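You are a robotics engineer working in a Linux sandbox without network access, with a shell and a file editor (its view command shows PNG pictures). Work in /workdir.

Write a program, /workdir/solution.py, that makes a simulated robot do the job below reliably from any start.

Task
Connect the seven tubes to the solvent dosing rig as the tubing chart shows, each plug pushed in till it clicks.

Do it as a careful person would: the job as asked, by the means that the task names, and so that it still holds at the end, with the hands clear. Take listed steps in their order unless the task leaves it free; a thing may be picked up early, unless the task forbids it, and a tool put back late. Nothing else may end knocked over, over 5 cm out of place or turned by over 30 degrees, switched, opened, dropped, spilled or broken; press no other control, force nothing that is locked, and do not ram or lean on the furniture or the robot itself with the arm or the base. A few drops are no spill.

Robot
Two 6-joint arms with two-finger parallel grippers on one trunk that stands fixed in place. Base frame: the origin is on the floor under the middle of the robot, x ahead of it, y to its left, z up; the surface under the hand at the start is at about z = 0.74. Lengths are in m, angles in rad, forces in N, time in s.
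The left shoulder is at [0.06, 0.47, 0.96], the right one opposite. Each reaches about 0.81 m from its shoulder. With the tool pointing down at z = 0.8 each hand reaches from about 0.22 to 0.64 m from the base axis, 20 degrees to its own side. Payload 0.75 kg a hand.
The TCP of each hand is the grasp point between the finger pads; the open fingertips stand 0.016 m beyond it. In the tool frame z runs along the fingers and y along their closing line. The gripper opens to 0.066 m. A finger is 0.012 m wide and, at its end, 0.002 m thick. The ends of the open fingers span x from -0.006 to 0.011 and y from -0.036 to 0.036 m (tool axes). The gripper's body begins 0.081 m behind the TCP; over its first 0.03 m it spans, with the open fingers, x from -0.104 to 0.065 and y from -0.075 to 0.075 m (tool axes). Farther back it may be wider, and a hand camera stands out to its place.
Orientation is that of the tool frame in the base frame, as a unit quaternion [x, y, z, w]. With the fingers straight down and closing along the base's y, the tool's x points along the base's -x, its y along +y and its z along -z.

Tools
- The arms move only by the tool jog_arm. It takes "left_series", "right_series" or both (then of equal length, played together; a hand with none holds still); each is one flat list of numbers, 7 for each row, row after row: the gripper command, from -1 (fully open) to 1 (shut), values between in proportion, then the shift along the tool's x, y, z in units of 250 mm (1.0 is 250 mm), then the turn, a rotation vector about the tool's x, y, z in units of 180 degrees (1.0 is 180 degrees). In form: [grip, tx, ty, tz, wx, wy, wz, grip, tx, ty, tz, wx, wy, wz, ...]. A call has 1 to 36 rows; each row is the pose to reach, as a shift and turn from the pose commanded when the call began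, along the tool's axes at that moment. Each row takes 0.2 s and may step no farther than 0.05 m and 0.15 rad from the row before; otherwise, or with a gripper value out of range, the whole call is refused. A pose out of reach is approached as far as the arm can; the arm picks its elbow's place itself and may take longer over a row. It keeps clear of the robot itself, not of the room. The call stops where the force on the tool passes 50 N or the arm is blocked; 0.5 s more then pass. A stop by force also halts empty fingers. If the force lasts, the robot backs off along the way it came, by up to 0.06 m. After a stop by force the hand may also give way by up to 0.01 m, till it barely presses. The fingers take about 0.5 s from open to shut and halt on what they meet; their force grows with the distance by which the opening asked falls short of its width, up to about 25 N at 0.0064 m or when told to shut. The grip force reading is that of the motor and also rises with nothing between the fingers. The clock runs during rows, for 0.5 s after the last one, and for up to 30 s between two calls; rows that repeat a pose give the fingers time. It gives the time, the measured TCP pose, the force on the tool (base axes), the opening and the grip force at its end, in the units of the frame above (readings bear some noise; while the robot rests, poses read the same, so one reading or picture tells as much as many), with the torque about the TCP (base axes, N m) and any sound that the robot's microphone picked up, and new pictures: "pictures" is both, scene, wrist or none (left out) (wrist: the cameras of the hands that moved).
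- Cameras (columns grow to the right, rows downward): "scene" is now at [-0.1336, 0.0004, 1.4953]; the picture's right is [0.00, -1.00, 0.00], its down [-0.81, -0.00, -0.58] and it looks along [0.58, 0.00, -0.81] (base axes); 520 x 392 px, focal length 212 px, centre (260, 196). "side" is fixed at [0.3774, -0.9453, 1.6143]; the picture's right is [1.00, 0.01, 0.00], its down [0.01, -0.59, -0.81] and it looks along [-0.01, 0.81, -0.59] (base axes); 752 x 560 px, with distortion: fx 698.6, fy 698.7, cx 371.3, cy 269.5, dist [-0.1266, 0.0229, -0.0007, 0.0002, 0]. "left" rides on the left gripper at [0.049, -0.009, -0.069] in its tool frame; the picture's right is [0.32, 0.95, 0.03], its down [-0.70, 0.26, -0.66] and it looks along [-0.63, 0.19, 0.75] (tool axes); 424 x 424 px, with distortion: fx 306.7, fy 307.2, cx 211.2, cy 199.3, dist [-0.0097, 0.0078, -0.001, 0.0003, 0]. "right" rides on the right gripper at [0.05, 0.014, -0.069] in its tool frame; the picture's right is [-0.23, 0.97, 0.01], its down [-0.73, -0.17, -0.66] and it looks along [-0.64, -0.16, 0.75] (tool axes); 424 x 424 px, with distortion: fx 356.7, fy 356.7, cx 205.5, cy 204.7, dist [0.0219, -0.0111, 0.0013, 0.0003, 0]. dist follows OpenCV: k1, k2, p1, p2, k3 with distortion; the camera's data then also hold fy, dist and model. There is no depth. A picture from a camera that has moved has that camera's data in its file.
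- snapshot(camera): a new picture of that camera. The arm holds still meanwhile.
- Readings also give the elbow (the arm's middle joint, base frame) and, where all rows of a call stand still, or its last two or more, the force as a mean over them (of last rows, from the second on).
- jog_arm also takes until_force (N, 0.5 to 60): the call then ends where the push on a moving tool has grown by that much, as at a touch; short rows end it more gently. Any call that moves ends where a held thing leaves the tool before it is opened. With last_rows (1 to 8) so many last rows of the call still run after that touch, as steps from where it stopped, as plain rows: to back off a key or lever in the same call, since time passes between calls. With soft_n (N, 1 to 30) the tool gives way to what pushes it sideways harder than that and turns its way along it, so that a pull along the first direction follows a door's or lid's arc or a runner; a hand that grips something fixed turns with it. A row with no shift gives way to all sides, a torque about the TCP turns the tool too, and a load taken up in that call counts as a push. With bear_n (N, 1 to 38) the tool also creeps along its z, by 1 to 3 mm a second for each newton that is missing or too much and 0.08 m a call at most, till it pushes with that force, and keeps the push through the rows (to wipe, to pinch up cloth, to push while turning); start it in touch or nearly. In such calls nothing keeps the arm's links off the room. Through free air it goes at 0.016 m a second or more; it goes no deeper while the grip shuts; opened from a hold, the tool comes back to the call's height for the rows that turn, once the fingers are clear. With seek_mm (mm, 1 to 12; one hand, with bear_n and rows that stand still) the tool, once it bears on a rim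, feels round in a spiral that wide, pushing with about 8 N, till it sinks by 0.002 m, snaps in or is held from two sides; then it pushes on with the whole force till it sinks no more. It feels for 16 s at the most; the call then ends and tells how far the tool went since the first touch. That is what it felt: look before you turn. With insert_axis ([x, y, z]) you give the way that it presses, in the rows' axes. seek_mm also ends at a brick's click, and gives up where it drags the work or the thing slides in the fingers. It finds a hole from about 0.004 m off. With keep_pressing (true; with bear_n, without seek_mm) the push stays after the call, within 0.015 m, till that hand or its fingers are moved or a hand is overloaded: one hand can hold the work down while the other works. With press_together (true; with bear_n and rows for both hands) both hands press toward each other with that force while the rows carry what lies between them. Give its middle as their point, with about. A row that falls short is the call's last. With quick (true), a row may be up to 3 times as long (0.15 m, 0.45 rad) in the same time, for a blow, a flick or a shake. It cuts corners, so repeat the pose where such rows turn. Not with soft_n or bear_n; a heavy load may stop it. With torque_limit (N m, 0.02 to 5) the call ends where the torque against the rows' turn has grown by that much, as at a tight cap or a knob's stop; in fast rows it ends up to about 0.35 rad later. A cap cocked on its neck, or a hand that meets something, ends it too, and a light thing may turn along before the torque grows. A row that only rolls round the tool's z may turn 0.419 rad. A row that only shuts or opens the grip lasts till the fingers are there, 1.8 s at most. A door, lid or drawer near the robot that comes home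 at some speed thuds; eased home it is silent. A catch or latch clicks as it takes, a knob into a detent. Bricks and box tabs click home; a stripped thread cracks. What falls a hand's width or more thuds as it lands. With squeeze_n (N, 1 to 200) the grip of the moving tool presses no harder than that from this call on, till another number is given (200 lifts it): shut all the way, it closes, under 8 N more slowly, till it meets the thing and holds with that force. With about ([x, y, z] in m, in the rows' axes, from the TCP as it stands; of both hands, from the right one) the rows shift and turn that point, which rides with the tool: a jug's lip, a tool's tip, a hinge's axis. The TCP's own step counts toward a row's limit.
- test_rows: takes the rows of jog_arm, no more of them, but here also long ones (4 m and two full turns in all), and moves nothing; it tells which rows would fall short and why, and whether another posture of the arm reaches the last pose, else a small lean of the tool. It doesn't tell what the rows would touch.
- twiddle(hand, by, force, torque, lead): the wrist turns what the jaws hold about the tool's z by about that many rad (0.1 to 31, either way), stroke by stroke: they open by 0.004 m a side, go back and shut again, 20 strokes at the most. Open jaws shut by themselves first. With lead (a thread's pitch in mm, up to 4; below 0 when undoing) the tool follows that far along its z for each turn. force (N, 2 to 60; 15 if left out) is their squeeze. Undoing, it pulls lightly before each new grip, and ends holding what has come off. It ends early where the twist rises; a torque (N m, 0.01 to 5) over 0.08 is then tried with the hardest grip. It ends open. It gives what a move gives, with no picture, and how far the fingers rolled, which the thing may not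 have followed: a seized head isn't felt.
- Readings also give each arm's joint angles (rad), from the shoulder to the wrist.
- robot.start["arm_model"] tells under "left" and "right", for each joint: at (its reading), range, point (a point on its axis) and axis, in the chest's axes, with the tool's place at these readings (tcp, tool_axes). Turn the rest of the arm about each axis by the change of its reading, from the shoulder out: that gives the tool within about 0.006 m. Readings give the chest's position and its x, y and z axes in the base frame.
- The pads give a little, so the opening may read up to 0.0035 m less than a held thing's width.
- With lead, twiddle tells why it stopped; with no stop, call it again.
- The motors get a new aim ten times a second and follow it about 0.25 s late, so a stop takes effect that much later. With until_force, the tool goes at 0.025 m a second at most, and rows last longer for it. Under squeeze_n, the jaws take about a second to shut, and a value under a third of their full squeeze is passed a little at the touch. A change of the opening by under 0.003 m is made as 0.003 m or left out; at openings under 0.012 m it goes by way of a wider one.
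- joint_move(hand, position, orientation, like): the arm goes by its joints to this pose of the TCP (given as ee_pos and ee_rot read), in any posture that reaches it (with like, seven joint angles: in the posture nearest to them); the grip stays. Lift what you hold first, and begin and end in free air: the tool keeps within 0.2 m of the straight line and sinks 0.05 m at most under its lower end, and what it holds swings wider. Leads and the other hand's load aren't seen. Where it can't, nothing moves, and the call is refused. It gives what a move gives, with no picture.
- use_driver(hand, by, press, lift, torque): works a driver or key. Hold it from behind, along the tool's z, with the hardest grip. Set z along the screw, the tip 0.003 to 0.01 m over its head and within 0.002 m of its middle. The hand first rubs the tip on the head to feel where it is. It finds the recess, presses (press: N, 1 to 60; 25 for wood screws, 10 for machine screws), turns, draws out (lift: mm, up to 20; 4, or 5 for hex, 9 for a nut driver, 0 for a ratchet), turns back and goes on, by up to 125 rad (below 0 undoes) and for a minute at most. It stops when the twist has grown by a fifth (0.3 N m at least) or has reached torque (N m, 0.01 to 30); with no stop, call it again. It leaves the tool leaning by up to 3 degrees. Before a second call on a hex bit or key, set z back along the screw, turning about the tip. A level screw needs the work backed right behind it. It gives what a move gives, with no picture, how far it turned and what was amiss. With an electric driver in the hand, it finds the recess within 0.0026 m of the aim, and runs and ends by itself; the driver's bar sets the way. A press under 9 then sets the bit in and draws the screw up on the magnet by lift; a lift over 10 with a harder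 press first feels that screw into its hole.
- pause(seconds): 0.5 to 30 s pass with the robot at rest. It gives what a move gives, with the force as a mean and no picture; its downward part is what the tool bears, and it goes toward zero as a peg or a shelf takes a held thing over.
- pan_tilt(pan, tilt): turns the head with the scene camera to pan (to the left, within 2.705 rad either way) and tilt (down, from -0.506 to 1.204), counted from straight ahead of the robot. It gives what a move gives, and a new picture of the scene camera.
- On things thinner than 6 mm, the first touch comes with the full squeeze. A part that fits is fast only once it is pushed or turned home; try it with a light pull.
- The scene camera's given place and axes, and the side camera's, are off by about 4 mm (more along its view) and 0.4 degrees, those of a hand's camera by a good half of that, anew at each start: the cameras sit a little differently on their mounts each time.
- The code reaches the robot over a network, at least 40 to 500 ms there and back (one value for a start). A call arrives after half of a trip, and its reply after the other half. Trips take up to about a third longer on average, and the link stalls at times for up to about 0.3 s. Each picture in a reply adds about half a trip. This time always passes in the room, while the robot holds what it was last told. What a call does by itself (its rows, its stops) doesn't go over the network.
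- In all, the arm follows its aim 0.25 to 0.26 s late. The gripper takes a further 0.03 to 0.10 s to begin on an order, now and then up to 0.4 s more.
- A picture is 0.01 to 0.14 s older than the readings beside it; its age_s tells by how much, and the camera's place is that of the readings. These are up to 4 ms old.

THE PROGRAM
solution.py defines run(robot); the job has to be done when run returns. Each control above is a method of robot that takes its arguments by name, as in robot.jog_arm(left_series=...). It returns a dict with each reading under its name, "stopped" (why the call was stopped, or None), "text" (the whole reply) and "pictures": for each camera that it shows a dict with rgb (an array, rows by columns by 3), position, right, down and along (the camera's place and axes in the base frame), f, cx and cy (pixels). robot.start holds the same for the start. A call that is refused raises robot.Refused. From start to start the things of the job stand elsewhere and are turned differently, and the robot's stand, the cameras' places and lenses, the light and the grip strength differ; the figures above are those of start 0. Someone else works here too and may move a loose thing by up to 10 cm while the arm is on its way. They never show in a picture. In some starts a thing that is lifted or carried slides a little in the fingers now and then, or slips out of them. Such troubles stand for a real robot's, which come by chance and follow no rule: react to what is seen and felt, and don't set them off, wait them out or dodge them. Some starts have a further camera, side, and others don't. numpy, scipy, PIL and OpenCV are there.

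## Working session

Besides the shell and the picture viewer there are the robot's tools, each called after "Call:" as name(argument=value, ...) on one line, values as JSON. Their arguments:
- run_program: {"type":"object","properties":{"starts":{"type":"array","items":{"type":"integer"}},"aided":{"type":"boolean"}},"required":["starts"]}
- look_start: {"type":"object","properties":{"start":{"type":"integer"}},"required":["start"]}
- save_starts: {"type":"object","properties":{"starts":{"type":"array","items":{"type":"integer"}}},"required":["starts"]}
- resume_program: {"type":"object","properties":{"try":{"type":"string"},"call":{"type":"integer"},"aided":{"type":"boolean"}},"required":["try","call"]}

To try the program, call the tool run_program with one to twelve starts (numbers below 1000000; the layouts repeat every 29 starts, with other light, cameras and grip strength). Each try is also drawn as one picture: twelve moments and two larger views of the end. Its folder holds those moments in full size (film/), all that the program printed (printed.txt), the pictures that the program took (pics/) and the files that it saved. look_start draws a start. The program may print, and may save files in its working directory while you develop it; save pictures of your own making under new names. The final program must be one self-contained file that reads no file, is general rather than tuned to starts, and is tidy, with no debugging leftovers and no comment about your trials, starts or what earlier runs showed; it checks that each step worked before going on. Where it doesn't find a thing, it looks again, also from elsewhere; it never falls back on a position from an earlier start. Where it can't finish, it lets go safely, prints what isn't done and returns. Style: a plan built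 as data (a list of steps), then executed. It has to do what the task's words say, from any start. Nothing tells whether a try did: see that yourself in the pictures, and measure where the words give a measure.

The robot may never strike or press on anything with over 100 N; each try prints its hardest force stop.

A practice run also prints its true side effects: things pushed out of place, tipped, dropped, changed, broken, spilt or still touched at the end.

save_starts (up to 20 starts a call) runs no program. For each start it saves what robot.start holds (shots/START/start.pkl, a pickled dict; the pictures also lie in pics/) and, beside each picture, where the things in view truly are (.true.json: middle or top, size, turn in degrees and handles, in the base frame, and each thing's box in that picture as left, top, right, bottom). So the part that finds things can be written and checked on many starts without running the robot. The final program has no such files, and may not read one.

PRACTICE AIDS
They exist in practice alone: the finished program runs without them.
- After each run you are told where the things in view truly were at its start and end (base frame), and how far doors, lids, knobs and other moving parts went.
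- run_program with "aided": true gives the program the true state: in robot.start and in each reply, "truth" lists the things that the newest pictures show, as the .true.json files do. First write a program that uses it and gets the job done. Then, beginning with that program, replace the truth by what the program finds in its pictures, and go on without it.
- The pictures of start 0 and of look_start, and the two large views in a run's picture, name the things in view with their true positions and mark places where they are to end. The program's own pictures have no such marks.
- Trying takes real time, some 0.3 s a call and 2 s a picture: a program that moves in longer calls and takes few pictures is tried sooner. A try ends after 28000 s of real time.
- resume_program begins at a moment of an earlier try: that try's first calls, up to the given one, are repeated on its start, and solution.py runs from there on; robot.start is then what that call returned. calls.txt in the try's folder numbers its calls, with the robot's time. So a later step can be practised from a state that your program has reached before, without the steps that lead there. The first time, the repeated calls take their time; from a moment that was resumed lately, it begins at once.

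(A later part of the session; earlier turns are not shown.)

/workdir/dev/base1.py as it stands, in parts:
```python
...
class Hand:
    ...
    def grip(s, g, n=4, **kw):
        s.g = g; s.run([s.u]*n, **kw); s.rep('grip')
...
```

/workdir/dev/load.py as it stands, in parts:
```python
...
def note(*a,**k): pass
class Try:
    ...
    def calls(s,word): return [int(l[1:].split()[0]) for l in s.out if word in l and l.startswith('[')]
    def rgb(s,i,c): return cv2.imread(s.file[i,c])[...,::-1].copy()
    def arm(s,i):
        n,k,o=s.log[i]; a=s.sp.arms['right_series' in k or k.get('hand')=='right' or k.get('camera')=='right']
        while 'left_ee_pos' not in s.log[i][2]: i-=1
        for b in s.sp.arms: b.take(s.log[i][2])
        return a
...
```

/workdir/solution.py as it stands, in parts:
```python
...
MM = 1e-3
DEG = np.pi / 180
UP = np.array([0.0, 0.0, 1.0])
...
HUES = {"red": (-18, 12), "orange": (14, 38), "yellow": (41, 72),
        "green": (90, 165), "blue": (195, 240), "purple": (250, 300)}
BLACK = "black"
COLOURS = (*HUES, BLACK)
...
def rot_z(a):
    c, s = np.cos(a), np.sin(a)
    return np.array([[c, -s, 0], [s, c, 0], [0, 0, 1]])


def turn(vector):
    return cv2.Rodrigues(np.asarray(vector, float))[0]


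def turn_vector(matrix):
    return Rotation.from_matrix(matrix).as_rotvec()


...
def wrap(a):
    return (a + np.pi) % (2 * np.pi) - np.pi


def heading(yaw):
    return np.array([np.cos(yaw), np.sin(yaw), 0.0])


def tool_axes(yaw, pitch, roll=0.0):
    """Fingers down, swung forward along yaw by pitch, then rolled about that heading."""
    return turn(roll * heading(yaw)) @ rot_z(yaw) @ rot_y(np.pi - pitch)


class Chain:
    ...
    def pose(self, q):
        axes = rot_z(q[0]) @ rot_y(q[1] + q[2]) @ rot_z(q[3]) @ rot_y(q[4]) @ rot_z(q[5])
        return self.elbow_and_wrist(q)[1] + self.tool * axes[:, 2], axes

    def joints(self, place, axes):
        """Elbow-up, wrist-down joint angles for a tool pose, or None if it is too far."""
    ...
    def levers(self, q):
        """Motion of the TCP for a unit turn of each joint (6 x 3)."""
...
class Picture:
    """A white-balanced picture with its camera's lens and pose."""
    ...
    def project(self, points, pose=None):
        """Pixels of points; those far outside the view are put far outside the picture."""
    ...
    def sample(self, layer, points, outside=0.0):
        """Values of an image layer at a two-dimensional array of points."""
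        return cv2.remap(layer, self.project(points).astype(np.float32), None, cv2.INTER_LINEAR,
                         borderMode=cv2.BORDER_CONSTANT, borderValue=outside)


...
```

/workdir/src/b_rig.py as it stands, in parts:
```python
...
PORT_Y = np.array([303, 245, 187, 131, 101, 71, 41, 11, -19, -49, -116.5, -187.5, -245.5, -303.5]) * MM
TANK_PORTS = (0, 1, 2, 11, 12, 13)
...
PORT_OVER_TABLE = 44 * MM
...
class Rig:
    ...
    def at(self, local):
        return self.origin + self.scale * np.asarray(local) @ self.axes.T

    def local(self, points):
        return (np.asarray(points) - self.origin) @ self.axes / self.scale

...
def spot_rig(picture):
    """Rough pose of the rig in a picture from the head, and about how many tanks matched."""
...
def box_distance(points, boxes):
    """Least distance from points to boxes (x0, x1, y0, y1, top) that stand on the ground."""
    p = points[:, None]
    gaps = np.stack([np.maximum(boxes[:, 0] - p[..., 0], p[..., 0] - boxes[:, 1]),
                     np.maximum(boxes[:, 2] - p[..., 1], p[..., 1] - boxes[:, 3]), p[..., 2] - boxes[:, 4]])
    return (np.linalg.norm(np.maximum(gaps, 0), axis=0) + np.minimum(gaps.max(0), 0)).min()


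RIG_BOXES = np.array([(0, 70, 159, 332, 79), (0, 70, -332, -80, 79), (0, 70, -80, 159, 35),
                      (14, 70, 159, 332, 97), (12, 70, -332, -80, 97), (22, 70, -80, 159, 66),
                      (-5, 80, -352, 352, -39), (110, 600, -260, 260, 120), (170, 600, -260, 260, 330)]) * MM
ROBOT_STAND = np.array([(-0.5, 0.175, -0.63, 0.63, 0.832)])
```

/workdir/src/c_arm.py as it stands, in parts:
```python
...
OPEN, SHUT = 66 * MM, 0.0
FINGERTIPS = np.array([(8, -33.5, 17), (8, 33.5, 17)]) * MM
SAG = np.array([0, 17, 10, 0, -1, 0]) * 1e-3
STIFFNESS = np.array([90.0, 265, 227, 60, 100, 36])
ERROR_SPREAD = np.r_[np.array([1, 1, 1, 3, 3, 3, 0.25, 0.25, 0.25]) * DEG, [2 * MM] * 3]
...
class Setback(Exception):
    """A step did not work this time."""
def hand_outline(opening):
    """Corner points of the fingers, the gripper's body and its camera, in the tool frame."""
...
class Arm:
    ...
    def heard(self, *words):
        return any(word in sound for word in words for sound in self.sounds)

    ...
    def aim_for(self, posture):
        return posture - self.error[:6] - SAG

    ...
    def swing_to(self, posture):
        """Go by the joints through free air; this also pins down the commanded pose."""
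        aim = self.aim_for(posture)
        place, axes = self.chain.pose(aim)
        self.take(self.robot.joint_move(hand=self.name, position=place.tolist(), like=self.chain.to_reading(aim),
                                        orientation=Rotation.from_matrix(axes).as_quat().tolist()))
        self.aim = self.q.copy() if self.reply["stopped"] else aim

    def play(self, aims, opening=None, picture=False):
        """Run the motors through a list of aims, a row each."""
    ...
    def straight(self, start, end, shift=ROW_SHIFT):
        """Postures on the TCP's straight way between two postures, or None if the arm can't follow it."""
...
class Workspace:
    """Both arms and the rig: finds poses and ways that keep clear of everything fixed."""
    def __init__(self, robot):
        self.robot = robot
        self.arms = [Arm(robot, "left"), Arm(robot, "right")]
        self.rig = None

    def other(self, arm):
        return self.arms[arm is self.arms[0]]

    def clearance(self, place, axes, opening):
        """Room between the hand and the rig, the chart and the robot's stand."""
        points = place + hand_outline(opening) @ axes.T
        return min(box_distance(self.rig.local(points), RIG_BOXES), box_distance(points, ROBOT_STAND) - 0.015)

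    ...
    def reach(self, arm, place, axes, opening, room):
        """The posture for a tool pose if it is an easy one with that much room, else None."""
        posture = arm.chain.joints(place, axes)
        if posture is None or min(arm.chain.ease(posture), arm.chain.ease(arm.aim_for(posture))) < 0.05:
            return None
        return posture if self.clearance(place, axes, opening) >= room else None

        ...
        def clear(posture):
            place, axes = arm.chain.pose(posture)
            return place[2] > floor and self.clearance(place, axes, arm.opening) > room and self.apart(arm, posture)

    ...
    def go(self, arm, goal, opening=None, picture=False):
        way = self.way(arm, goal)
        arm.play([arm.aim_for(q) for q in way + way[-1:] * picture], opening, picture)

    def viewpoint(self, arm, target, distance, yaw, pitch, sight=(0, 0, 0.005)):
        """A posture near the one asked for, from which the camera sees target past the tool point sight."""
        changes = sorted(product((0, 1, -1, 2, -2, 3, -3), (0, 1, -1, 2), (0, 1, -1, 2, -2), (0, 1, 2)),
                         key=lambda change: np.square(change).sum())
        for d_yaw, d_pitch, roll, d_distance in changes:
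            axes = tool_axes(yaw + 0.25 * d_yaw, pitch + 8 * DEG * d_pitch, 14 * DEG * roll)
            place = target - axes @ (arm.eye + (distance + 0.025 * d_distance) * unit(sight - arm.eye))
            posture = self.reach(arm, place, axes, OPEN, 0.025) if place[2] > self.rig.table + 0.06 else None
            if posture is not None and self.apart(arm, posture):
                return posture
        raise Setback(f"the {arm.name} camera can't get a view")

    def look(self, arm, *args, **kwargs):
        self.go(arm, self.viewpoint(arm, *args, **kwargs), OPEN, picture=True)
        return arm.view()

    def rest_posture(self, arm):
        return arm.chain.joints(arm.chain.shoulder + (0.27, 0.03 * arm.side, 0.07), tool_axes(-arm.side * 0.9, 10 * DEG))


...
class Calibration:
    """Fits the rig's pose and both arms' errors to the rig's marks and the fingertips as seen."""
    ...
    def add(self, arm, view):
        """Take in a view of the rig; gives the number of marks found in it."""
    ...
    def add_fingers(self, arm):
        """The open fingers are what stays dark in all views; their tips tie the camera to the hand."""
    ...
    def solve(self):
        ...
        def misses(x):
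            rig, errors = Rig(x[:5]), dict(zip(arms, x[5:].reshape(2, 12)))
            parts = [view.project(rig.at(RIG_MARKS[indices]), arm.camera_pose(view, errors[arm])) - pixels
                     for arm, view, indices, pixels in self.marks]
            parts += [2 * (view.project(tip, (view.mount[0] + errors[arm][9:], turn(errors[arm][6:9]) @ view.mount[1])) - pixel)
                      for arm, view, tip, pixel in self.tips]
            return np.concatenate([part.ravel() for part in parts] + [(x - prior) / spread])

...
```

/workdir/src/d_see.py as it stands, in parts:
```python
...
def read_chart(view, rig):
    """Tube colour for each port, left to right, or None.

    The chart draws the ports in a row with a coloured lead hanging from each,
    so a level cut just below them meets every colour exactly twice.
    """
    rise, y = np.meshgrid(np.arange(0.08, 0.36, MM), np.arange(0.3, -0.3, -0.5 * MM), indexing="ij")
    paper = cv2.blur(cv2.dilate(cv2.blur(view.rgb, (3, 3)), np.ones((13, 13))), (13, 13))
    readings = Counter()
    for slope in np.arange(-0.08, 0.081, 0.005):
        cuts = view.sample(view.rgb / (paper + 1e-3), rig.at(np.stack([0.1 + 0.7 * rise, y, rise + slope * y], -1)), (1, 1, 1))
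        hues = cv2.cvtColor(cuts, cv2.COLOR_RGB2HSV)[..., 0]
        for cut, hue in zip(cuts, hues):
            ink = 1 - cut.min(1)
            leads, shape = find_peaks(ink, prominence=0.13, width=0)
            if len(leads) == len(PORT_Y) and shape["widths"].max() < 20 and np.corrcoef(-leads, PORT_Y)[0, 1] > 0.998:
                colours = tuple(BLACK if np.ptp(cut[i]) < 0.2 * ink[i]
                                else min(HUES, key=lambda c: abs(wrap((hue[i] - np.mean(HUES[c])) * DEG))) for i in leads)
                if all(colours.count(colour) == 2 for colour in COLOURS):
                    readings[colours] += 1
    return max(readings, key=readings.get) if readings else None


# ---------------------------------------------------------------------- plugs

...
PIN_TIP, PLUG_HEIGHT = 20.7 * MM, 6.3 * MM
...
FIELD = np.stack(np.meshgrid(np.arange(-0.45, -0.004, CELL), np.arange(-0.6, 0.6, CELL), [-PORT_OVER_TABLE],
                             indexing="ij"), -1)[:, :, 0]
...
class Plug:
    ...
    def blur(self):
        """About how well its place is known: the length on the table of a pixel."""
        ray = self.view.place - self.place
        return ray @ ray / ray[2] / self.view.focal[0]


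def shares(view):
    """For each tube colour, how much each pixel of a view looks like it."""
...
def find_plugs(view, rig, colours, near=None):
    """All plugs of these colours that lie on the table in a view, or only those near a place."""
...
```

View /workdir/v/a.png

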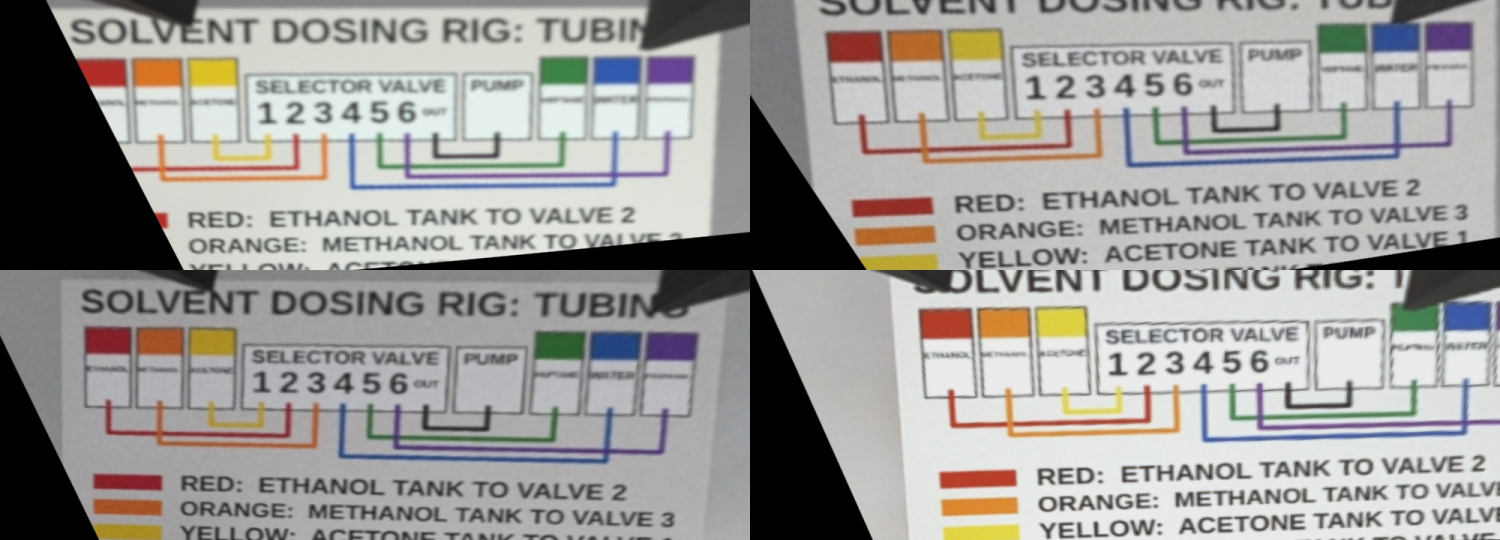

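```bash
cd /workdir; python3 - <<'E'
s=open('src/d_see.py').read()
a=s.index("    rise, y = np.meshgrid"); b=s.index("# ---------------------------------------------------------------------- plugs")
s=s[:a]+'''    rise, y = np.meshgrid(np.arange(0.1, 0.32, 1.5 * MM), np.arange(0.38, -0.38, -0.7 * MM), indexing="ij")
    paper = cv2.blur(cv2.dilate(cv2.blur(view.rgb, (3, 3)), np.ones((13, 13))), (13, 13))
    readings = Counter()
    for slope in np.arange(-0.12, 0.121, 0.008):
        sheet = rig.at(np.stack([0.1 + 0.7 * rise, y, rise + slope * y], -1))
        cuts = view.sample(view.rgb / (paper + 1e-3), sheet, (1, 1, 1))
        for cut, hue in zip(cuts, cv2.cvtColor(cuts, cv2.COLOR_RGB2HSV)[..., 0]):
            ink = 1 - cut.min(1)
            leads = find_peaks(ink, prominence=0.13, width=(0, 14))[0]
            for first in range(len(leads) - len(PORT_Y) + 1):
                row = leads[first:first + len(PORT_Y)]
                if np.corrcoef(-row, PORT_Y)[0, 1] > 0.998:
                    colours = tuple(BLACK if np.ptp(cut[i]) < 0.2 * ink[i] else nearest_colour(hue[i]) for i in row)
                    if all(colours.count(colour) == 2 for colour in COLOURS):
                        readings[colours] += 1
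    return max(readings, key=readings.get) if readings else None


def nearest_colour(hue):
    return min(HUES, key=lambda colour: abs(wrap((hue - np.mean(HUES[colour])) * DEG)))


'''+s[b:]
open('src/d_see.py','w').write(s)
s=open('src/c_arm.py').read()
s=s.replace("return np.concatenate([part.ravel() for part in parts] + [(x - prior) / spread])","return np.concatenate([part.ravel() / 0.5 for part in parts] + [(x - prior) / spread])").replace("parts += [2 * (view.project(tip, (view.mount[0] + errors[arm][9:], turn(errors[arm][6:9]) @ view.mount[1])) - pixel)","parts += [view.project(tip, (view.mount[0] + errors[arm][9:], turn(errors[arm][6:9]) @ view.mount[1])) - pixel")
s=s.replace('''STIFFNESS = np''','''PLAY = np.array([3.5, 12, 10, 4, 4, 5]) * 1e-3
RUN_UP = np.array([12, 36, 36, 14, 14, 18]) * 1e-3
STIFFNESS = np''')
s=s.replace('''    def viewpoint(self''','''    def draw_up(self, arm, goal, senses, opening=None, picture=False):
        """Go to goal with every joint turning in the given sense at the end; gives the joints' lag."""
        run_up = goal - senses * (RUN_UP - PLAY)
        aims = [arm.aim_for(q) for q in self.way(arm, run_up)]
        arm.play(aims + list(np.linspace(aims[-1], arm.aim_for(goal + senses * PLAY), 3)), opening, picture)
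        return arm.posture - arm.aim

    def viewpoint(self''')
s=s.replace('''        self.rig = None

''','''        self.rig = None
        self.seated = set()

''')
s=s.replace('''        return min(box_distance(self.rig.local(points), RIG_BOXES), box''','''        boxes = np.array([*RIG_BOXES, *(SEATED_BOX + PORT_Y[i] * np.array([0, 0, 1, 1, 0]) for i in self.seated)])
        return min(box_distance(self.rig.local(points), boxes), box''').replace("the rig, the chart and the robot's stand","the rig, its plugs, the chart and the robot's stand")
open('src/c_arm.py','w').write(s)
s=open('src/b_rig.py').read()
s=s.replace("ROBOT_STAND =","SEATED_BOX = np.array([-36, 0, -7, 7, 7]) * MM\nROBOT_STAND =")
open('src/b_rig.py','w').write(s)
E
cat > src/e_hand.py <<'E'


# ------------------------------------------------------------------- handling

PICK_OPENING, LOOSE_OPENING = 25 * MM, 20 * MM
GRIP_BEHIND = 1.0 * MM
PUSHES = (5, 13, 19, 25, 31, 36)
SEARCH = np.array([(0, 0), (0, 0.7), (0, 4), (0, -3), (3, 1), (-3, 1)]) * MM


@dataclass
class Hold:
    """How a plug sits in the fingers: its middle in the tool frame, and the tool's pitch to it."""
    colour: str
    middle: np.ndarray
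    pitch: float

    @property
    def axis(self):
        return np.array([-np.cos(self.pitch), 0.0, np.sin(self.pitch)])


def tip_drop(axes, opening):
    """How far the lowest fingertip corner is under the TCP."""
    return -(hand_outline(opening)[:8] @ axes[2]).min()


class Handling:
    """The things that a hand does with a plug."""

    def __init__(self, space):
        self.space = space

    def on_table(self, arm, place, axes, opening, room=4 * MM):
        """The posture with the TCP over place and the fingertips on the table, or None."""
        low = np.r_[place[:2], self.space.rig.table + tip_drop(axes, opening)]
        posture = self.space.reach(arm, low, axes, opening, room)
        if posture is None or self.space.reach(arm, low + 0.05 * UP, axes, opening, room) is None:
            return None
        return posture

    def pick_posture(self, arm, place, yaw, pitch, roll):
        axes = tool_axes(yaw, pitch, roll)
        over = place - 12.5 * MM * axes[:, 2] + (6.25 * MM - GRIP_BEHIND) * heading(yaw)
        return self.on_table(arm, over, axes, PICK_OPENING)

    def port_roll(self, arm, port, pitch):
        """The least roll about the plug with which the arm can work at a port, or None."""
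        rig = self.space.rig
        for roll in np.array([0, 7, -7, 14, -14, 21, -21]) * DEG:
            axes = tool_axes(rig.yaw, pitch, roll)
            home = rig.port(port) - 12.5 * MM * axes[:, 2] - 7 * MM * rig.inward
            if all(self.space.reach(arm, home - out * rig.inward, axes, 13 * MM, room) is not None
                   for out, room in ((0, 2 * MM), (0.04, 2 * MM), (-0.012, -1))):
                return roll
        return None

    def lower(self, arm, posture, opening, press=2.5):
        """Come down from above till the fingertips rest on the table."""
        place, axes = arm.chain.pose(posture)
        self.space.go(arm, arm.chain.joints(place + 0.05 * UP, axes), opening)
        above = arm.chain.joints(place + 0.018 * UP, axes)
        senses = np.where(posture >= above, 1.0, -1.0)
        senses[0] = np.sign(arm.chain.levers(posture)[0] @ self.space.rig.inward)
        aim = arm.aim_for(above + senses * PLAY)
        arm.play(np.linspace(aim - senses * RUN_UP, aim, 3))
        aim = posture - (arm.posture - arm.aim) - arm.chain.levers(posture) @ UP * press / STIFFNESS
        arm.play([(arm.aim + aim) / 2, aim])
        note('lowered', np.round((arm.place - place) @ rot_z(np.arctan2(axes[0, 1], -axes[1, 1]) + np.pi) * 1e3, 1), np.round(turn_vector(axes.T @ arm.axes) / DEG, 1), arm.reply[arm.name + '_wrist_force'])

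    def shift(self, arm, by, opening=None, picture=False):
        """Move the hand straight by a vector, or by as much of it as the arm can."""
        for share in (1, 0.7, 0.4, 0):
            goal = arm.chain.joints(arm.place + share * by, arm.axes)
            way = goal is not None and arm.straight(arm.posture, goal, 0.02)
            if way:
                return arm.play([arm.aim_for(q) for q in way], opening, picture)

    def pick(self, arm, plug, posture):
        """Take a plug off the table."""
        self.lower(arm, posture, PICK_OPENING)
        table = arm.place[2] - tip_drop(arm.axes, PICK_OPENING)
        arm.play([arm.aim] * 3, SHUT)
        middle = (np.r_[plug.place[:2], table + PLUG_HEIGHT * self.space.rig.scale] - arm.place) @ arm.axes
        axis = heading(plug.yaw) @ arm.axes
        hold = Hold(plug.colour, middle * (1, 0, 1), np.arctan2(axis[2], -axis[0]))
        note('gripped', plug.colour, 'table', round((table - self.space.rig.table) * 1e3, 1), 'mid', np.round(middle * 1e3, 1), 'pitch', round(hold.pitch / DEG, 1), 'gap', arm.gap, arm.reply[arm.name + '_finger_force'])
        self.check_grip(arm)
        self.shift(arm, 0.045 * UP)
        self.check_grip(arm)
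        return hold

    def check_grip(self, arm):
        if arm.gap < 8 * MM:
            raise Setback("the fingers hold no plug")

    def lay_down(self, arm, posture):
        place, axes = arm.chain.pose(posture)
        self.lower(arm, arm.chain.joints(place + 2 * MM * UP, axes), SHUT, press=0)
        self.let_go(arm, 0.06 * UP)

    def let_go(self, arm, away):
        arm.play([arm.aim] * 2, LOOSE_OPENING)
        self.shift(arm, away)

    def rake(self, arm, posture, by):
        """Set the shut fingertips down behind a tube and draw it over the table."""
        self.lower(arm, posture, SHUT, press=1.0)
        place, axes = arm.chain.pose(posture)
        way = arm.straight(posture, arm.chain.joints(place + by, axes), 0.012)
        if not way:
            raise Setback("the arm can't draw the tube out")
        senses = np.sign(way[-1] - posture)
        arm.play([arm.aim_for(q + senses * PLAY) - arm.chain.levers(q) @ UP * 3 / STIFFNESS for q in way])
        note('raked', np.round((arm.place - place) * 1e3, 1), arm.reply[arm.name + '_wrist_force'])
        self.shift(arm, 0.06 * UP)

    def insert(self, arm, hold, port):
        """Carry the held plug to a port, feel its pin into the hole and push till it clicks."""
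        rig = self.space.rig
        roll = next((r for r in (self.port_roll(arm, port, hold.pitch + d * DEG) for d in (0, 2, -2, 4, -4)) if r is not None), None)
        if roll is None:
            raise Setback("the port is out of reach with this grip")
        feeler = Feeler(self.space, arm, hold, port, tool_axes(rig.yaw, hold.pitch, roll))
        feeler.draw_up()
        self.check_grip(arm)
        face = feeler.probe((0, 9 * MM), sweep=False)
        feeler.tip += hold.axis * (1.0 * MM - face)
        for attempt, offset in enumerate(SEARCH):
            self.check_grip(arm)
            if feeler.probe(offset, sweep=attempt > 0) > 2.5 * MM:
                break
        else:
            feeler.back_out()
            raise Setback("the pin didn't find the hole")
        if not feeler.push():
            feeler.back_out()
            raise Setback("the plug didn't click")
        self.let_go(arm, 0.05 * (UP - 0.3 * rig.inward))


class Feeler:
    """Fine moves of a held plug at a port.

    The joints stick and give, so each approach ends with all of them turning the
    same way, and a force is made by aiming each joint ahead by its own give.
    """

    def __init__(self, space, arm, hold, port, axes):
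        self.space, self.rig, self.arm, self.axes = space, space.rig, arm, axes
        self.hole = self.rig.port(port)
        self.tip = hold.middle + PIN_TIP * self.rig.scale * hold.axis
        self.senses = np.sign(self.posture(0) - self.posture(-0.01))
        self.give = arm.chain.levers(self.posture(0)) @ self.rig.axes / STIFFNESS[:, None]
        self.lag = None
        self.dbg = (hold, port)

    def posture(self, depth, offset=(0, 0)):
        posture = self.arm.chain.joints(self.hole + self.rig.axes @ (depth, *offset) - self.axes @ self.tip, self.axes)
        if posture is None:
            raise Setback("the port is out of reach with this grip")
        return posture

    def pin(self):
        """The pin's tip from the hole, in the rig's axes."""
        return (self.arm.place + self.arm.axes @ self.tip - self.hole) @ self.rig.axes

    def aim(self, depth, offset, push=0.0, stir=(0, 0), beat=0):
        force = (push, stir[0] * np.cos(beat * np.pi / 2), stir[1] * np.sin(beat * np.pi / 2))
        return self.posture(depth, offset) - self.lag + self.give @ force

    def draw_up(self):
        self.lag = self.space.draw_up(self.arm, self.posture(-0.016, (0, 9 * MM)), self.senses, picture=True)
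        note('drawn', self.dbg[0].colour, self.dbg[1], np.round(self.pin() * 1e3, 1), self.arm.gap, hold=self.dbg[0].__dict__, port=self.dbg[1], pin=self.pin())

    def line_up(self, offset):
        for _ in range(3):
            aim = self.aim(-4 * MM, offset)
            back = aim - self.senses * np.maximum(np.abs(aim - self.aim(-0.02, offset)), RUN_UP)
            self.arm.play([back, back, (back + aim) / 2, aim], picture=DEVPIC and offset[1] < 0.008)
            self.lag = self.arm.posture - self.arm.aim
            note('  lined', np.round(self.pin() * 1e3, 1), pin=self.pin())
            if np.linalg.norm(self.pin()[1:] - offset) < (0.8 * MM if offset[1] < 0.008 else 2 * MM):
                return

    def probe(self, offset, sweep):
        """Press the pin lightly at an offset from the hole; gives how deep it got."""
        self.line_up(offset)
        if sweep:
            aims = [self.aim(min(3, i - 3) * MM, offset, max(0, i - 6) * 0.3, (3, 4.5), i) for i in range(1, 17)]
        else:
            aims = [self.aim(depth * MM, offset) for depth in (-2, 0, 1.5, 3)]
            aims += [self.aim(3 * MM, offset, 2 + i / 4, (1.5, 3), i) for i in range(8)]
        self.arm.play(aims + [self.aim(3 * MM, offset, 4)], picture=DEVPIC and offset[1] < 0.008)
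        note(' probe', np.round(np.array(offset) * 1e3, 1), sweep, np.round(self.pin() * 1e3, 1), self.arm.reply[self.arm.name + '_wrist_force'], self.arm.gap, pin=self.pin())
        return self.pin()[0]

    def push(self):
        """Push ever harder, stirring against the friction, till the plug clicks."""
        self.arm.sounds.clear()
        for low, high in zip(PUSHES, PUSHES[1:]):
            depth, *offset = self.pin() + (2 * MM, 0, 0)
            self.arm.play([self.aim(depth, offset, low + (high - low) * i / 8, (1.5, 4.5), i) for i in range(1, 9)]
                          + [self.aim(depth, offset, high)])
            note(' push', high, np.round(self.pin() * 1e3, 1), self.arm.reply[self.arm.name + '_wrist_force'], self.arm.gap)
            if self.arm.heard("snap", "click") or self.pin()[0] > 0.016 or self.arm.gap < 8 * MM:
                break
        slack = self.arm.aim_for(self.arm.posture)
        self.arm.play([(self.arm.aim + slack) / 2, slack], picture=DEVPIC)
        note(' slack', np.round(self.pin() * 1e3, 1), pin=self.pin())
        return self.arm.heard("snap", "click")

    def back_out(self):
        offset = self.pin()[1:]
        self.arm.play([self.aim(depth * MM, offset, push) for depth, push in ((0, -3), (-5, -8), (-15, -10), (-30, -6), (-45, -4))])
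E
cat > src/f_job.py <<'E'


# -------------------------------------------------------------------- the job

PORT_NAMES = ("tank 1", "tank 2", "tank 3", *(f"valve {n}" for n in range(1, 7)), "valve OUT", "pump IN",
              "tank 4", "tank 5", "tank 6")
TUBE_SPAN = 0.36
MOST_ROUNDS = 60

# Views of the rig for calibration, as (port, distance, yaw, pitch in degrees).
RIG_VIEWS = {
    "left": [(2, 0.36, 0, 10), (3, 0.28, -0.15, 15), (1, 0.23, 0.5, 15), (0, 0.16, 0, 22), (2, 0.16, 0, 28),
             (5, 0.24, -0.65, 15), (5, 0.16, 0, 30), (9, 0.17, 0, 38), (6, 0.22, 0.6, 15)],
    "right": [(12, 0.36, 0, 10), (11, 0.28, 0.15, 15), (12, 0.23, -0.55, 15), (13, 0.16, 0, 28),
              (11, 0.16, 0, 30), (10, 0.17, 0, 38), (9, 0.2, 0.3, 30), (11, 0.24, 0.7, 15)]}


@dataclass(frozen=True)
class Connection:
    """One plug of a tube and the port that it belongs in."""
    colour: str
    port: int

    def __str__(self):
        return f"{self.colour} tube to {PORT_NAMES[self.port]}"


@dataclass
class Move:
    """One way to get on with a connection: insert its plug, or first shift it or rake it free."""
    kind: str
    cost: float
    connection: Connection
    plug: Plug
    arm: Arm
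    posture: np.ndarray
    goal: np.ndarray = None


def crowding(rig, view, colour, place, yaw, along=(-0.012, 0.012), across=0.017):
    """How much of other tubes lies where the fingers would take a plug: about 1 for each."""
    a, b = np.meshgrid(np.arange(*along, MM), np.arange(-across, across, MM))
    points = np.r_[place[:2], rig.table + 3 * MM] + a[..., None] * heading(yaw) + b[..., None] * heading(yaw + np.pi / 2)
    return sum(view.sample(layer, points).mean() for other, layer in shares(view).items() if other != colour) * across / (2 * MM)


class Job:
    def __init__(self, robot):
        self.robot = robot
        self.space = Workspace(robot)
        self.hands = Handling(self.space)
        self.calibration = None
        self.connections = []
        self.failures = Counter()
        self.busy = None

    @property
    def rig(self):
        return self.space.rig

    def open_connections(self):
        return [c for c in self.connections if c.port not in self.space.seated]

    def use(self, arm):
        """One arm works at a time; the other waits at the side."""
        if self.busy not in (None, arm):
            self.space.go(self.busy, self.space.rest_posture(self.busy), OPEN)
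        self.busy = arm
        return arm

    # -- getting ready

    def stand_clear(self):
        for arm in self.space.arms:
            arm.swing_to(self.space.rest_posture(arm))

    def find_rig(self):
        for pan, tilt in ((0.1, 0.85), (0.4, 0.7), (-0.3, 0.7), (0.0, 1.0)):
            rig, tanks = spot_rig(Picture(self.robot.pan_tilt(pan=pan, tilt=tilt)["pictures"]["scene"]))
            note('rig', rig.state, tanks)
            if tanks > 2.2:
                self.space.rig = rig
                self.calibration = Calibration(self.space)
                return
        raise Setback("the rig wasn't found")

    def calibrate(self, arm):
        self.use(arm)
        marks = [self.calibration.add(arm, self.space.look(arm, self.rig.port(port) + 0.02 * UP, distance,
                                                           self.rig.yaw + yaw, pitch * DEG))
                 for port, distance, yaw, pitch in RIG_VIEWS[arm.name]]
        self.calibration.add_fingers(arm)
        note('cal', marks, len(self.calibration.tips), self.rig.state, np.round(arm.error[:6] / DEG, 1), round(self.calibration.miss, 2), rig=self.rig.state, err=[a.error for a in self.space.arms], fingers=[a.fingers for a in self.space.arms])
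        if sum(marks) < 15 or self.calibration.miss > 2:
            raise Setback(f"the {arm.name} camera didn't make out the ports")

    def study_chart(self):
        for arm, (distance, y) in product(self.space.arms, ((0.48, 0.0), (0.52, -0.06), (0.52, 0.06), (0.42, 0.0))):
            view = self.space.look(self.use(arm), self.rig.at((0.25, y, 0.2)), distance,
                                   self.rig.yaw - 0.3 * arm.side, 55 * DEG, sight=(0.026, 0, 0.017))
            colours = read_chart(view, self.rig)
            note('chart', colours)
            if colours:
                self.connections = [Connection(colour, port) for port, colour in enumerate(colours)]
                return
        raise Setback("the chart couldn't be read")

    # -- choosing what to do next

    def survey(self, attempt):
        """The loose plugs as seen along the rig; later attempts look from elsewhere."""
        arm = self.use(self.busy if attempt % 2 == 0 else self.space.other(self.busy))
        x, y, distance, yaw = ((-0.15, 0.17, 0.45, 1.5), (-0.1, 0.15, 0.4, 0.3), (-0.25, 0.25, 0.42, 1.0))[(attempt + 1) // 2 % 3]
        view = self.space.look(arm, self.rig.at((x, y * arm.side, -0.04)), distance, self.rig.yaw - yaw * arm.side,
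                               -5 * DEG, sight=(0.004, 0, 0.017))
        wanted = Counter(c.colour for c in self.open_connections())
        found = find_plugs(view, self.rig, wanted)
        plugs = [plug for colour, count in wanted.items() for plug in [p for p in found if p.colour == colour][:count]]
        note('survey', attempt, len(plugs), 'of', sum(wanted.values()))
        return plugs

    def direct_moves(self, connection, plug):
        for arm, pitch in product(self.space.arms, np.array([30, 25, 35, 40, 45]) * DEG):
            port_roll = self.hands.port_roll(arm, connection.port, pitch)
            for roll in np.array([0, 8, -8, 15, -15]) * DEG if port_roll is not None else ():
                posture = self.hands.pick_posture(arm, plug.place, plug.yaw, pitch, roll)
                if posture is not None:
                    cost = (abs(pitch - 30 * DEG) + abs(port_roll) + 3 * abs(roll)) + 0.1 * (arm is not self.busy)
                    yield Move("insert", cost, connection, plug, arm, posture)
                    break

    def free_spots(self, connection, plug):
        """Places and headings near a plug where it would lie free and handy, the best first."""
        ends = [self.rig.port(c.port) for c in self.connections if c.colour == plug.colour and c.port in self.space.seated]
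        spots = []
        for x, y, yaw in product(np.arange(-0.23, -0.09, 0.03), np.arange(-0.15, 0.151, 0.03), (-0.8, 0, 0.8)):
            place, yaw = self.rig.at((x, PORT_Y[connection.port] + y, PLUG_HEIGHT - PORT_OVER_TABLE)), self.rig.yaw + yaw
            way = np.linalg.norm(place - plug.place)
            if way > 0.03 and all(np.linalg.norm(place - end) < TUBE_SPAN for end in ends):
                crowd = crowding(self.rig, plug.view, plug.colour, place, yaw, (-0.03, 0.03), 0.03)
                spots.append((crowd + 3 * way + 0.2 * abs(wrap(yaw - plug.yaw)), place, yaw))
        return sorted(spots, key=lambda spot: spot[0])

    def shift_move(self, connection, plug):
        grips = sorted(product((0, np.pi), np.array([15, 0, 30, 42]) * DEG, np.array([0, 10, -10, 20, -20]) * DEG),
                       key=lambda grip: 3 * abs(grip[2]) + abs(grip[1] - 15 * DEG) + 0.1 * grip[0])
        picks = [(arm, flip, pitch, self.hands.pick_posture(arm, plug.place, plug.yaw + flip, pitch, roll))
                 for (flip, pitch, roll), arm in product(grips, self.space.arms)]
        picks = [pick for pick in picks if pick[3] is not None][:12]
        for _, place, yaw in self.free_spots(connection, plug)[:40] if picks else ():
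            if any(move.cost < 0.8 for move in self.direct_moves(connection, Plug(plug.colour, place, yaw, 1, plug.view))):
                for arm, flip, pitch, posture in picks:
                    goal = self.hands.pick_posture(arm, place, yaw + flip, pitch, 0)
                    if goal is not None and abs(goal[5] - posture[5]) < 3.3:
                        return Move("shift", 1.5, connection, plug, arm, posture, goal)
        return None

    def rake_move(self, connection, plug):
        """Draw a plug away from the rig by the bit of tube behind it."""
        rig = self.rig
        points = rig.at(FIELD + 2 * MM * UP)
        behind = np.linalg.norm(points - plug.place, axis=-1)
        tube = (plug.view.sample(shares(plug.view)[plug.colour], points) > 0.5) & (behind > 0.03) & (behind < 0.13)
        tube &= (points - plug.place) @ heading(plug.yaw) < -0.6 * behind
        cost = np.abs(behind - 0.045) + 8 * np.maximum(FIELD[..., 0] + 0.022, 0)
        by = -0.075 * rig.inward
        for point in points[tube][np.argsort(cost[tube])][::12]:
            corner = point + min(0.011, -rig.local(point)[0] - 0.014) * rig.inward
            for pitch, yaw, roll, arm in product(np.array([30, 38, 45]) * DEG, (0, 0.35, -0.35), (0, 0.2, -0.2),
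                                                 (self.busy, self.space.other(self.busy))):
                axes = tool_axes(rig.yaw + yaw, pitch, roll)
                place = corner - axes @ FINGERTIPS.mean(0)
                posture = self.hands.on_table(arm, place, axes, SHUT, room=0)
                if posture is not None and self.hands.on_table(arm, place + by, axes, SHUT) is not None:
                    return Move("rake", -1.0, connection, plug, arm, posture, by)
        return None

    def best_move(self, plugs):
        """The easiest move; plugs close to the rig come first, before tubes are laid over them."""
        moves, awkward = [], []
        for plug in plugs:
            connections = sorted((c for c in self.open_connections() if c.colour == plug.colour),
                                 key=lambda c: np.linalg.norm(self.rig.port(c.port) - plug.place))
            mate = next((p for p in plugs if p.colour == plug.colour and p is not plug), None)
            if mate and len(connections) == 2:
                connections = sorted(connections, key=lambda c: c.port * (plug.place - mate.place) @ self.rig.left)
            connection = connections[0]
            crowd = crowding(self.rig, plug.view, plug.colour, plug.place, plug.yaw)
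            extra = (1.5 * min(crowd, 1.5) - 2 * self.rig.local(plug.place)[0] + 1.2 * self.failures[connection]
                     + 0.3 * (len(connections) == 2 and connection.port not in TANK_PORTS))
            move = min(self.direct_moves(connection, plug), key=lambda m: m.cost, default=None)
            if move and self.failures[connection] % 3 != 2:
                move.cost += extra
                moves.append(move)
            else:
                awkward.append((extra, connection, plug, move))
        for extra, connection, plug, move in sorted(awkward, key=lambda item: item[0]):
            cornered = self.rig.local(plug.place)[0] > -0.075 and not move
            if cornered and self.failures[connection] < 2:
                move = self.rake_move(connection, plug)
            elif not moves or min(m.cost for m in moves) > 1.5 + extra:
                move = self.shift_move(connection, plug) or move or self.rake_move(connection, plug)
            if move:
                move.cost += extra
                moves.append(move)
        return min(moves, key=lambda m: m.cost, default=None)

    # -- doing it

    def look_closely(self, move):
        """The same move, worked out anew from a close look at its plug."""
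        arm, plug = self.use(move.arm), move.plug
        across = arm.chain.pose(move.posture)[1][:, 1]
        view = self.space.look(arm, plug.place, 0.19, np.arctan2(-across[0], across[1]), 5 * DEG, sight=(0.016, 0, 0.017))
        seen = [p for p in find_plugs(view, self.rig, [plug.colour], near=plug.place) if np.linalg.norm(p.place - plug.place) < 0.04]
        if not seen:
            raise Setback("the plug isn't where it was seen")
        plug = seen[0]
        note('close', plug.colour, np.round((plug.place - move.plug.place) * 1e3, 1), round(wrap(plug.yaw - move.plug.yaw) / DEG), 'match', round(plug.match, 2), 'crowd', round(crowding(self.rig, view, plug.colour, plug.place, plug.yaw), 2), place=plug.place, yaw=plug.yaw)
        if move.kind == "insert":
            moves = [m for m in self.direct_moves(move.connection, plug) if m.arm is arm]
            move = min(moves, key=lambda m: m.cost, default=None) or self.shift_move(move.connection, plug) or self.rake_move(move.connection, plug)
        else:
            move = (self.shift_move if move.kind == "shift" else self.rake_move)(move.connection, plug)
        if move is None:
            raise Setback("the plug can't be taken as it lies")
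        return move

    def make(self, move):
        arm = self.use(move.arm)
        if move.kind == "rake":
            self.hands.rake(arm, move.posture, move.goal)
            return
        hold = self.hands.pick(arm, move.plug, move.posture)
        if move.kind == "shift":
            self.hands.lay_down(arm, move.goal)
        else:
            self.hands.insert(arm, hold, move.connection.port)
            self.space.seated.add(move.connection.port)

    def recover(self):
        """Lay down whatever the working hand holds and lift it clear."""
        arm = self.busy
        if arm.opening == SHUT and arm.gap > 2 * MM:
            out = max(0.0, self.rig.local(arm.place)[0] + 0.11)
            self.hands.shift(arm, -out * self.rig.inward)
            self.hands.shift(arm, (self.rig.table + 6 * MM + tip_drop(arm.axes, LOOSE_OPENING) - arm.place[2]) * UP)
        if arm.opening != OPEN:
            self.hands.let_go(arm, 0.07 * UP)

    def connect_all(self):
        searches = 0
        for _ in range(MOST_ROUNDS):
            if not self.open_connections() or searches > 7:
                break
            move = None
            try:
                searches += 1
                move = self.best_move(self.survey(searches - 1))
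                if move:
                    searches = 0
                    note('MOVE', move.kind, move.connection, move.arm.name, round(move.cost, 2), np.round(self.rig.local(move.plug.place)[:2] * 1e3), round(wrap(move.plug.yaw - self.rig.yaw) / DEG))
                    self.failures[move.connection] += 1
                    self.make(self.look_closely(move))
            except Setback as trouble:
                note('SETBACK', move and move.connection, trouble)
                self.recover()

    def clear_hands(self):
        self.use(None)


def run(robot):
    job = Job(robot)
    left, right = job.space.arms
    plan = [("stand clear", job.stand_clear, ()),
            ("find the rig", job.find_rig, ()),
            ("calibrate the right arm", job.calibrate, (right,)),
            ("calibrate the left arm", job.calibrate, (left,)),
            ("read the chart", job.study_chart, ()),
            ("connect the tubes", job.connect_all, ()),
            ("clear the hands", job.clear_hands, ())]
    for name, step, arguments in plan:
        step(*arguments)
    print("Not done:", [str(c) for c in job.open_connections()])
E
cat > dev/build.sh <<'E'
cd /workdir; cat src/*.py > solution.py; echo "$1" >> solution.py; cat dev/tail.py >> solution.py; python3 -c "import ast;ast.parse(open('solution.py').read())"
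E
cat > dev/t.py <<'E'
exec(open('/workdir/dev/load.py').read())
for s in (2,6,15,23,26,27):
    T=Try(f'009_start{s}'); S=T.calls('survey'); J=Job(T); J.space=T.sp; J.hands=Handling(T.sp); J.busy=T.sp.arms[0]
    R=[read_chart(T.view(i),T.rig) for i in (S[0],S[4])]; print('==',s,[c and ''.join(x[0] if x!='black' else 'k' for x in c) for c in R])
    col=[dict(zip('roygbpk',COLOURS))[c] for c in 'royyrobgpkkgbp']; J.connections=[Connection(c,i) for i,c in enumerate(col)]
    if s in (2,26):
      for a in T.sp.arms:
        for pt in (25,30,40,45): print(a.name,pt,[None if (r:=J.hands.port_roll(a,p,pt*DEG)) is None else round(r/DEG) for p in range(14)])
    v=T.view(S[1]); P=find_plugs(v,T.rig,COLOURS); t=time.time(); m=J.best_move(P); print(len(P),m.kind,m.connection,m.arm.name,round(m.cost,2),round(time.time()-t,1))
E
python3 dev/t.py
```

```text
== 2 [None, None]
left 25 [0, 0, 0, 0, 0, 0, 0, 0, 0, 0, -7, None, None, None]
left 30 [7, 7, 0, 0, 0, 0, 0, 0, 0, 0, 0, None, None, None]
left 40 [None, None, None, None, None, None, None, None, None, None, None, None, None, None]
left 45 [None, None, None, None, None, None, None, None, None, None, None, None, None, None]
right 25 [None, None, None, None, None, None, None, None, None, None, 14, 0, 0, 0]
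right 30 [None, None, None, None, None, None, None, None, None, None, 7, 0, 0, 0]
right 40 [None, None, None, None, None, None, None, None, None, None, None, None, None, None]
right 45 [None, None, None, None, None, None, None, None, None, None, None, None, None, None]
12 rake blue tube to tank 5 right -0.94 0.2
== 6 ['royyrobgpkkgbp', 'royyrobgpkkgbp']
15 rake blue tube to tank 5 left -0.89 0.2
== 15 ['royyrobgpkkgbp', 'royyrobgpkkgbp']
11 rake yellow tube to tank 3 left -0.93 0.2
== 23 ['royyrobgpkkgbp', None]
12 rake blue tube to tank 5 right -0.75 0.1
== 26 [None, 'royyrobgpkkgbp']
left 25 [0, 0, 0, 0, 0, 0, 0, 0, 0, -7, None, None, None, None]
left 30 [0, 0, 0, 0, 0, 0, 0, 0, 0, 0, None, None, None, None]
left 40 [None, None, None, None, None, None, None, None, None, None, None, None, None, None]
left 45 [None, None, None, None, None, None, None, None, None, None, None, None, None, None]
right 25 [None, None, None, None, None, None, None, None, None, None, 7, 0, 0, 0]
right 30 [None, None, None, None, None, None, None, None, None, None, 0, 0, 0, 0]
right 40 [None, None, None, None, None, None, None, None, None, None, None, None, None, None]
right 45 [None, None, None, None, None, None, None, None, None, None, None, None, None, None]
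14 rake blue tube to valve 4 left -0.64 0.3
== 27 ['royyrobgpkkgbp', 'royyrobgpkkgbp']
11 rake yellow tube to tank 3 left -0.87 0.2
```

```bash
cd /workdir; python3 - <<'E'
s=open('src/e_hand.py').read()
s=s.replace("GRIP_BEHIND = 1.0 * MM","GRIP_DEPTH = 13 * MM").replace("over = place - 12.5 * MM * axes[:, 2] + (6.25 * MM - GRIP_BEHIND) * heading(yaw)\n        return self.on_table(arm, over, axes, PICK_OPENING)","return self.on_table(arm, place - GRIP_DEPTH * axes[:, 2], axes, PICK_OPENING)")
s=s.replace("rig.port(port) - 12.5 * MM * axes[:, 2] - 7 * MM * rig.inward","rig.port(port) - GRIP_DEPTH * axes[:, 2] - 12 * MM * rig.inward")
open('src/e_hand.py','w').write(s)
E
bash dev/build.sh "DEVPIC=True; MOST_ROUNDS=7"
```

```text
(no output)
```

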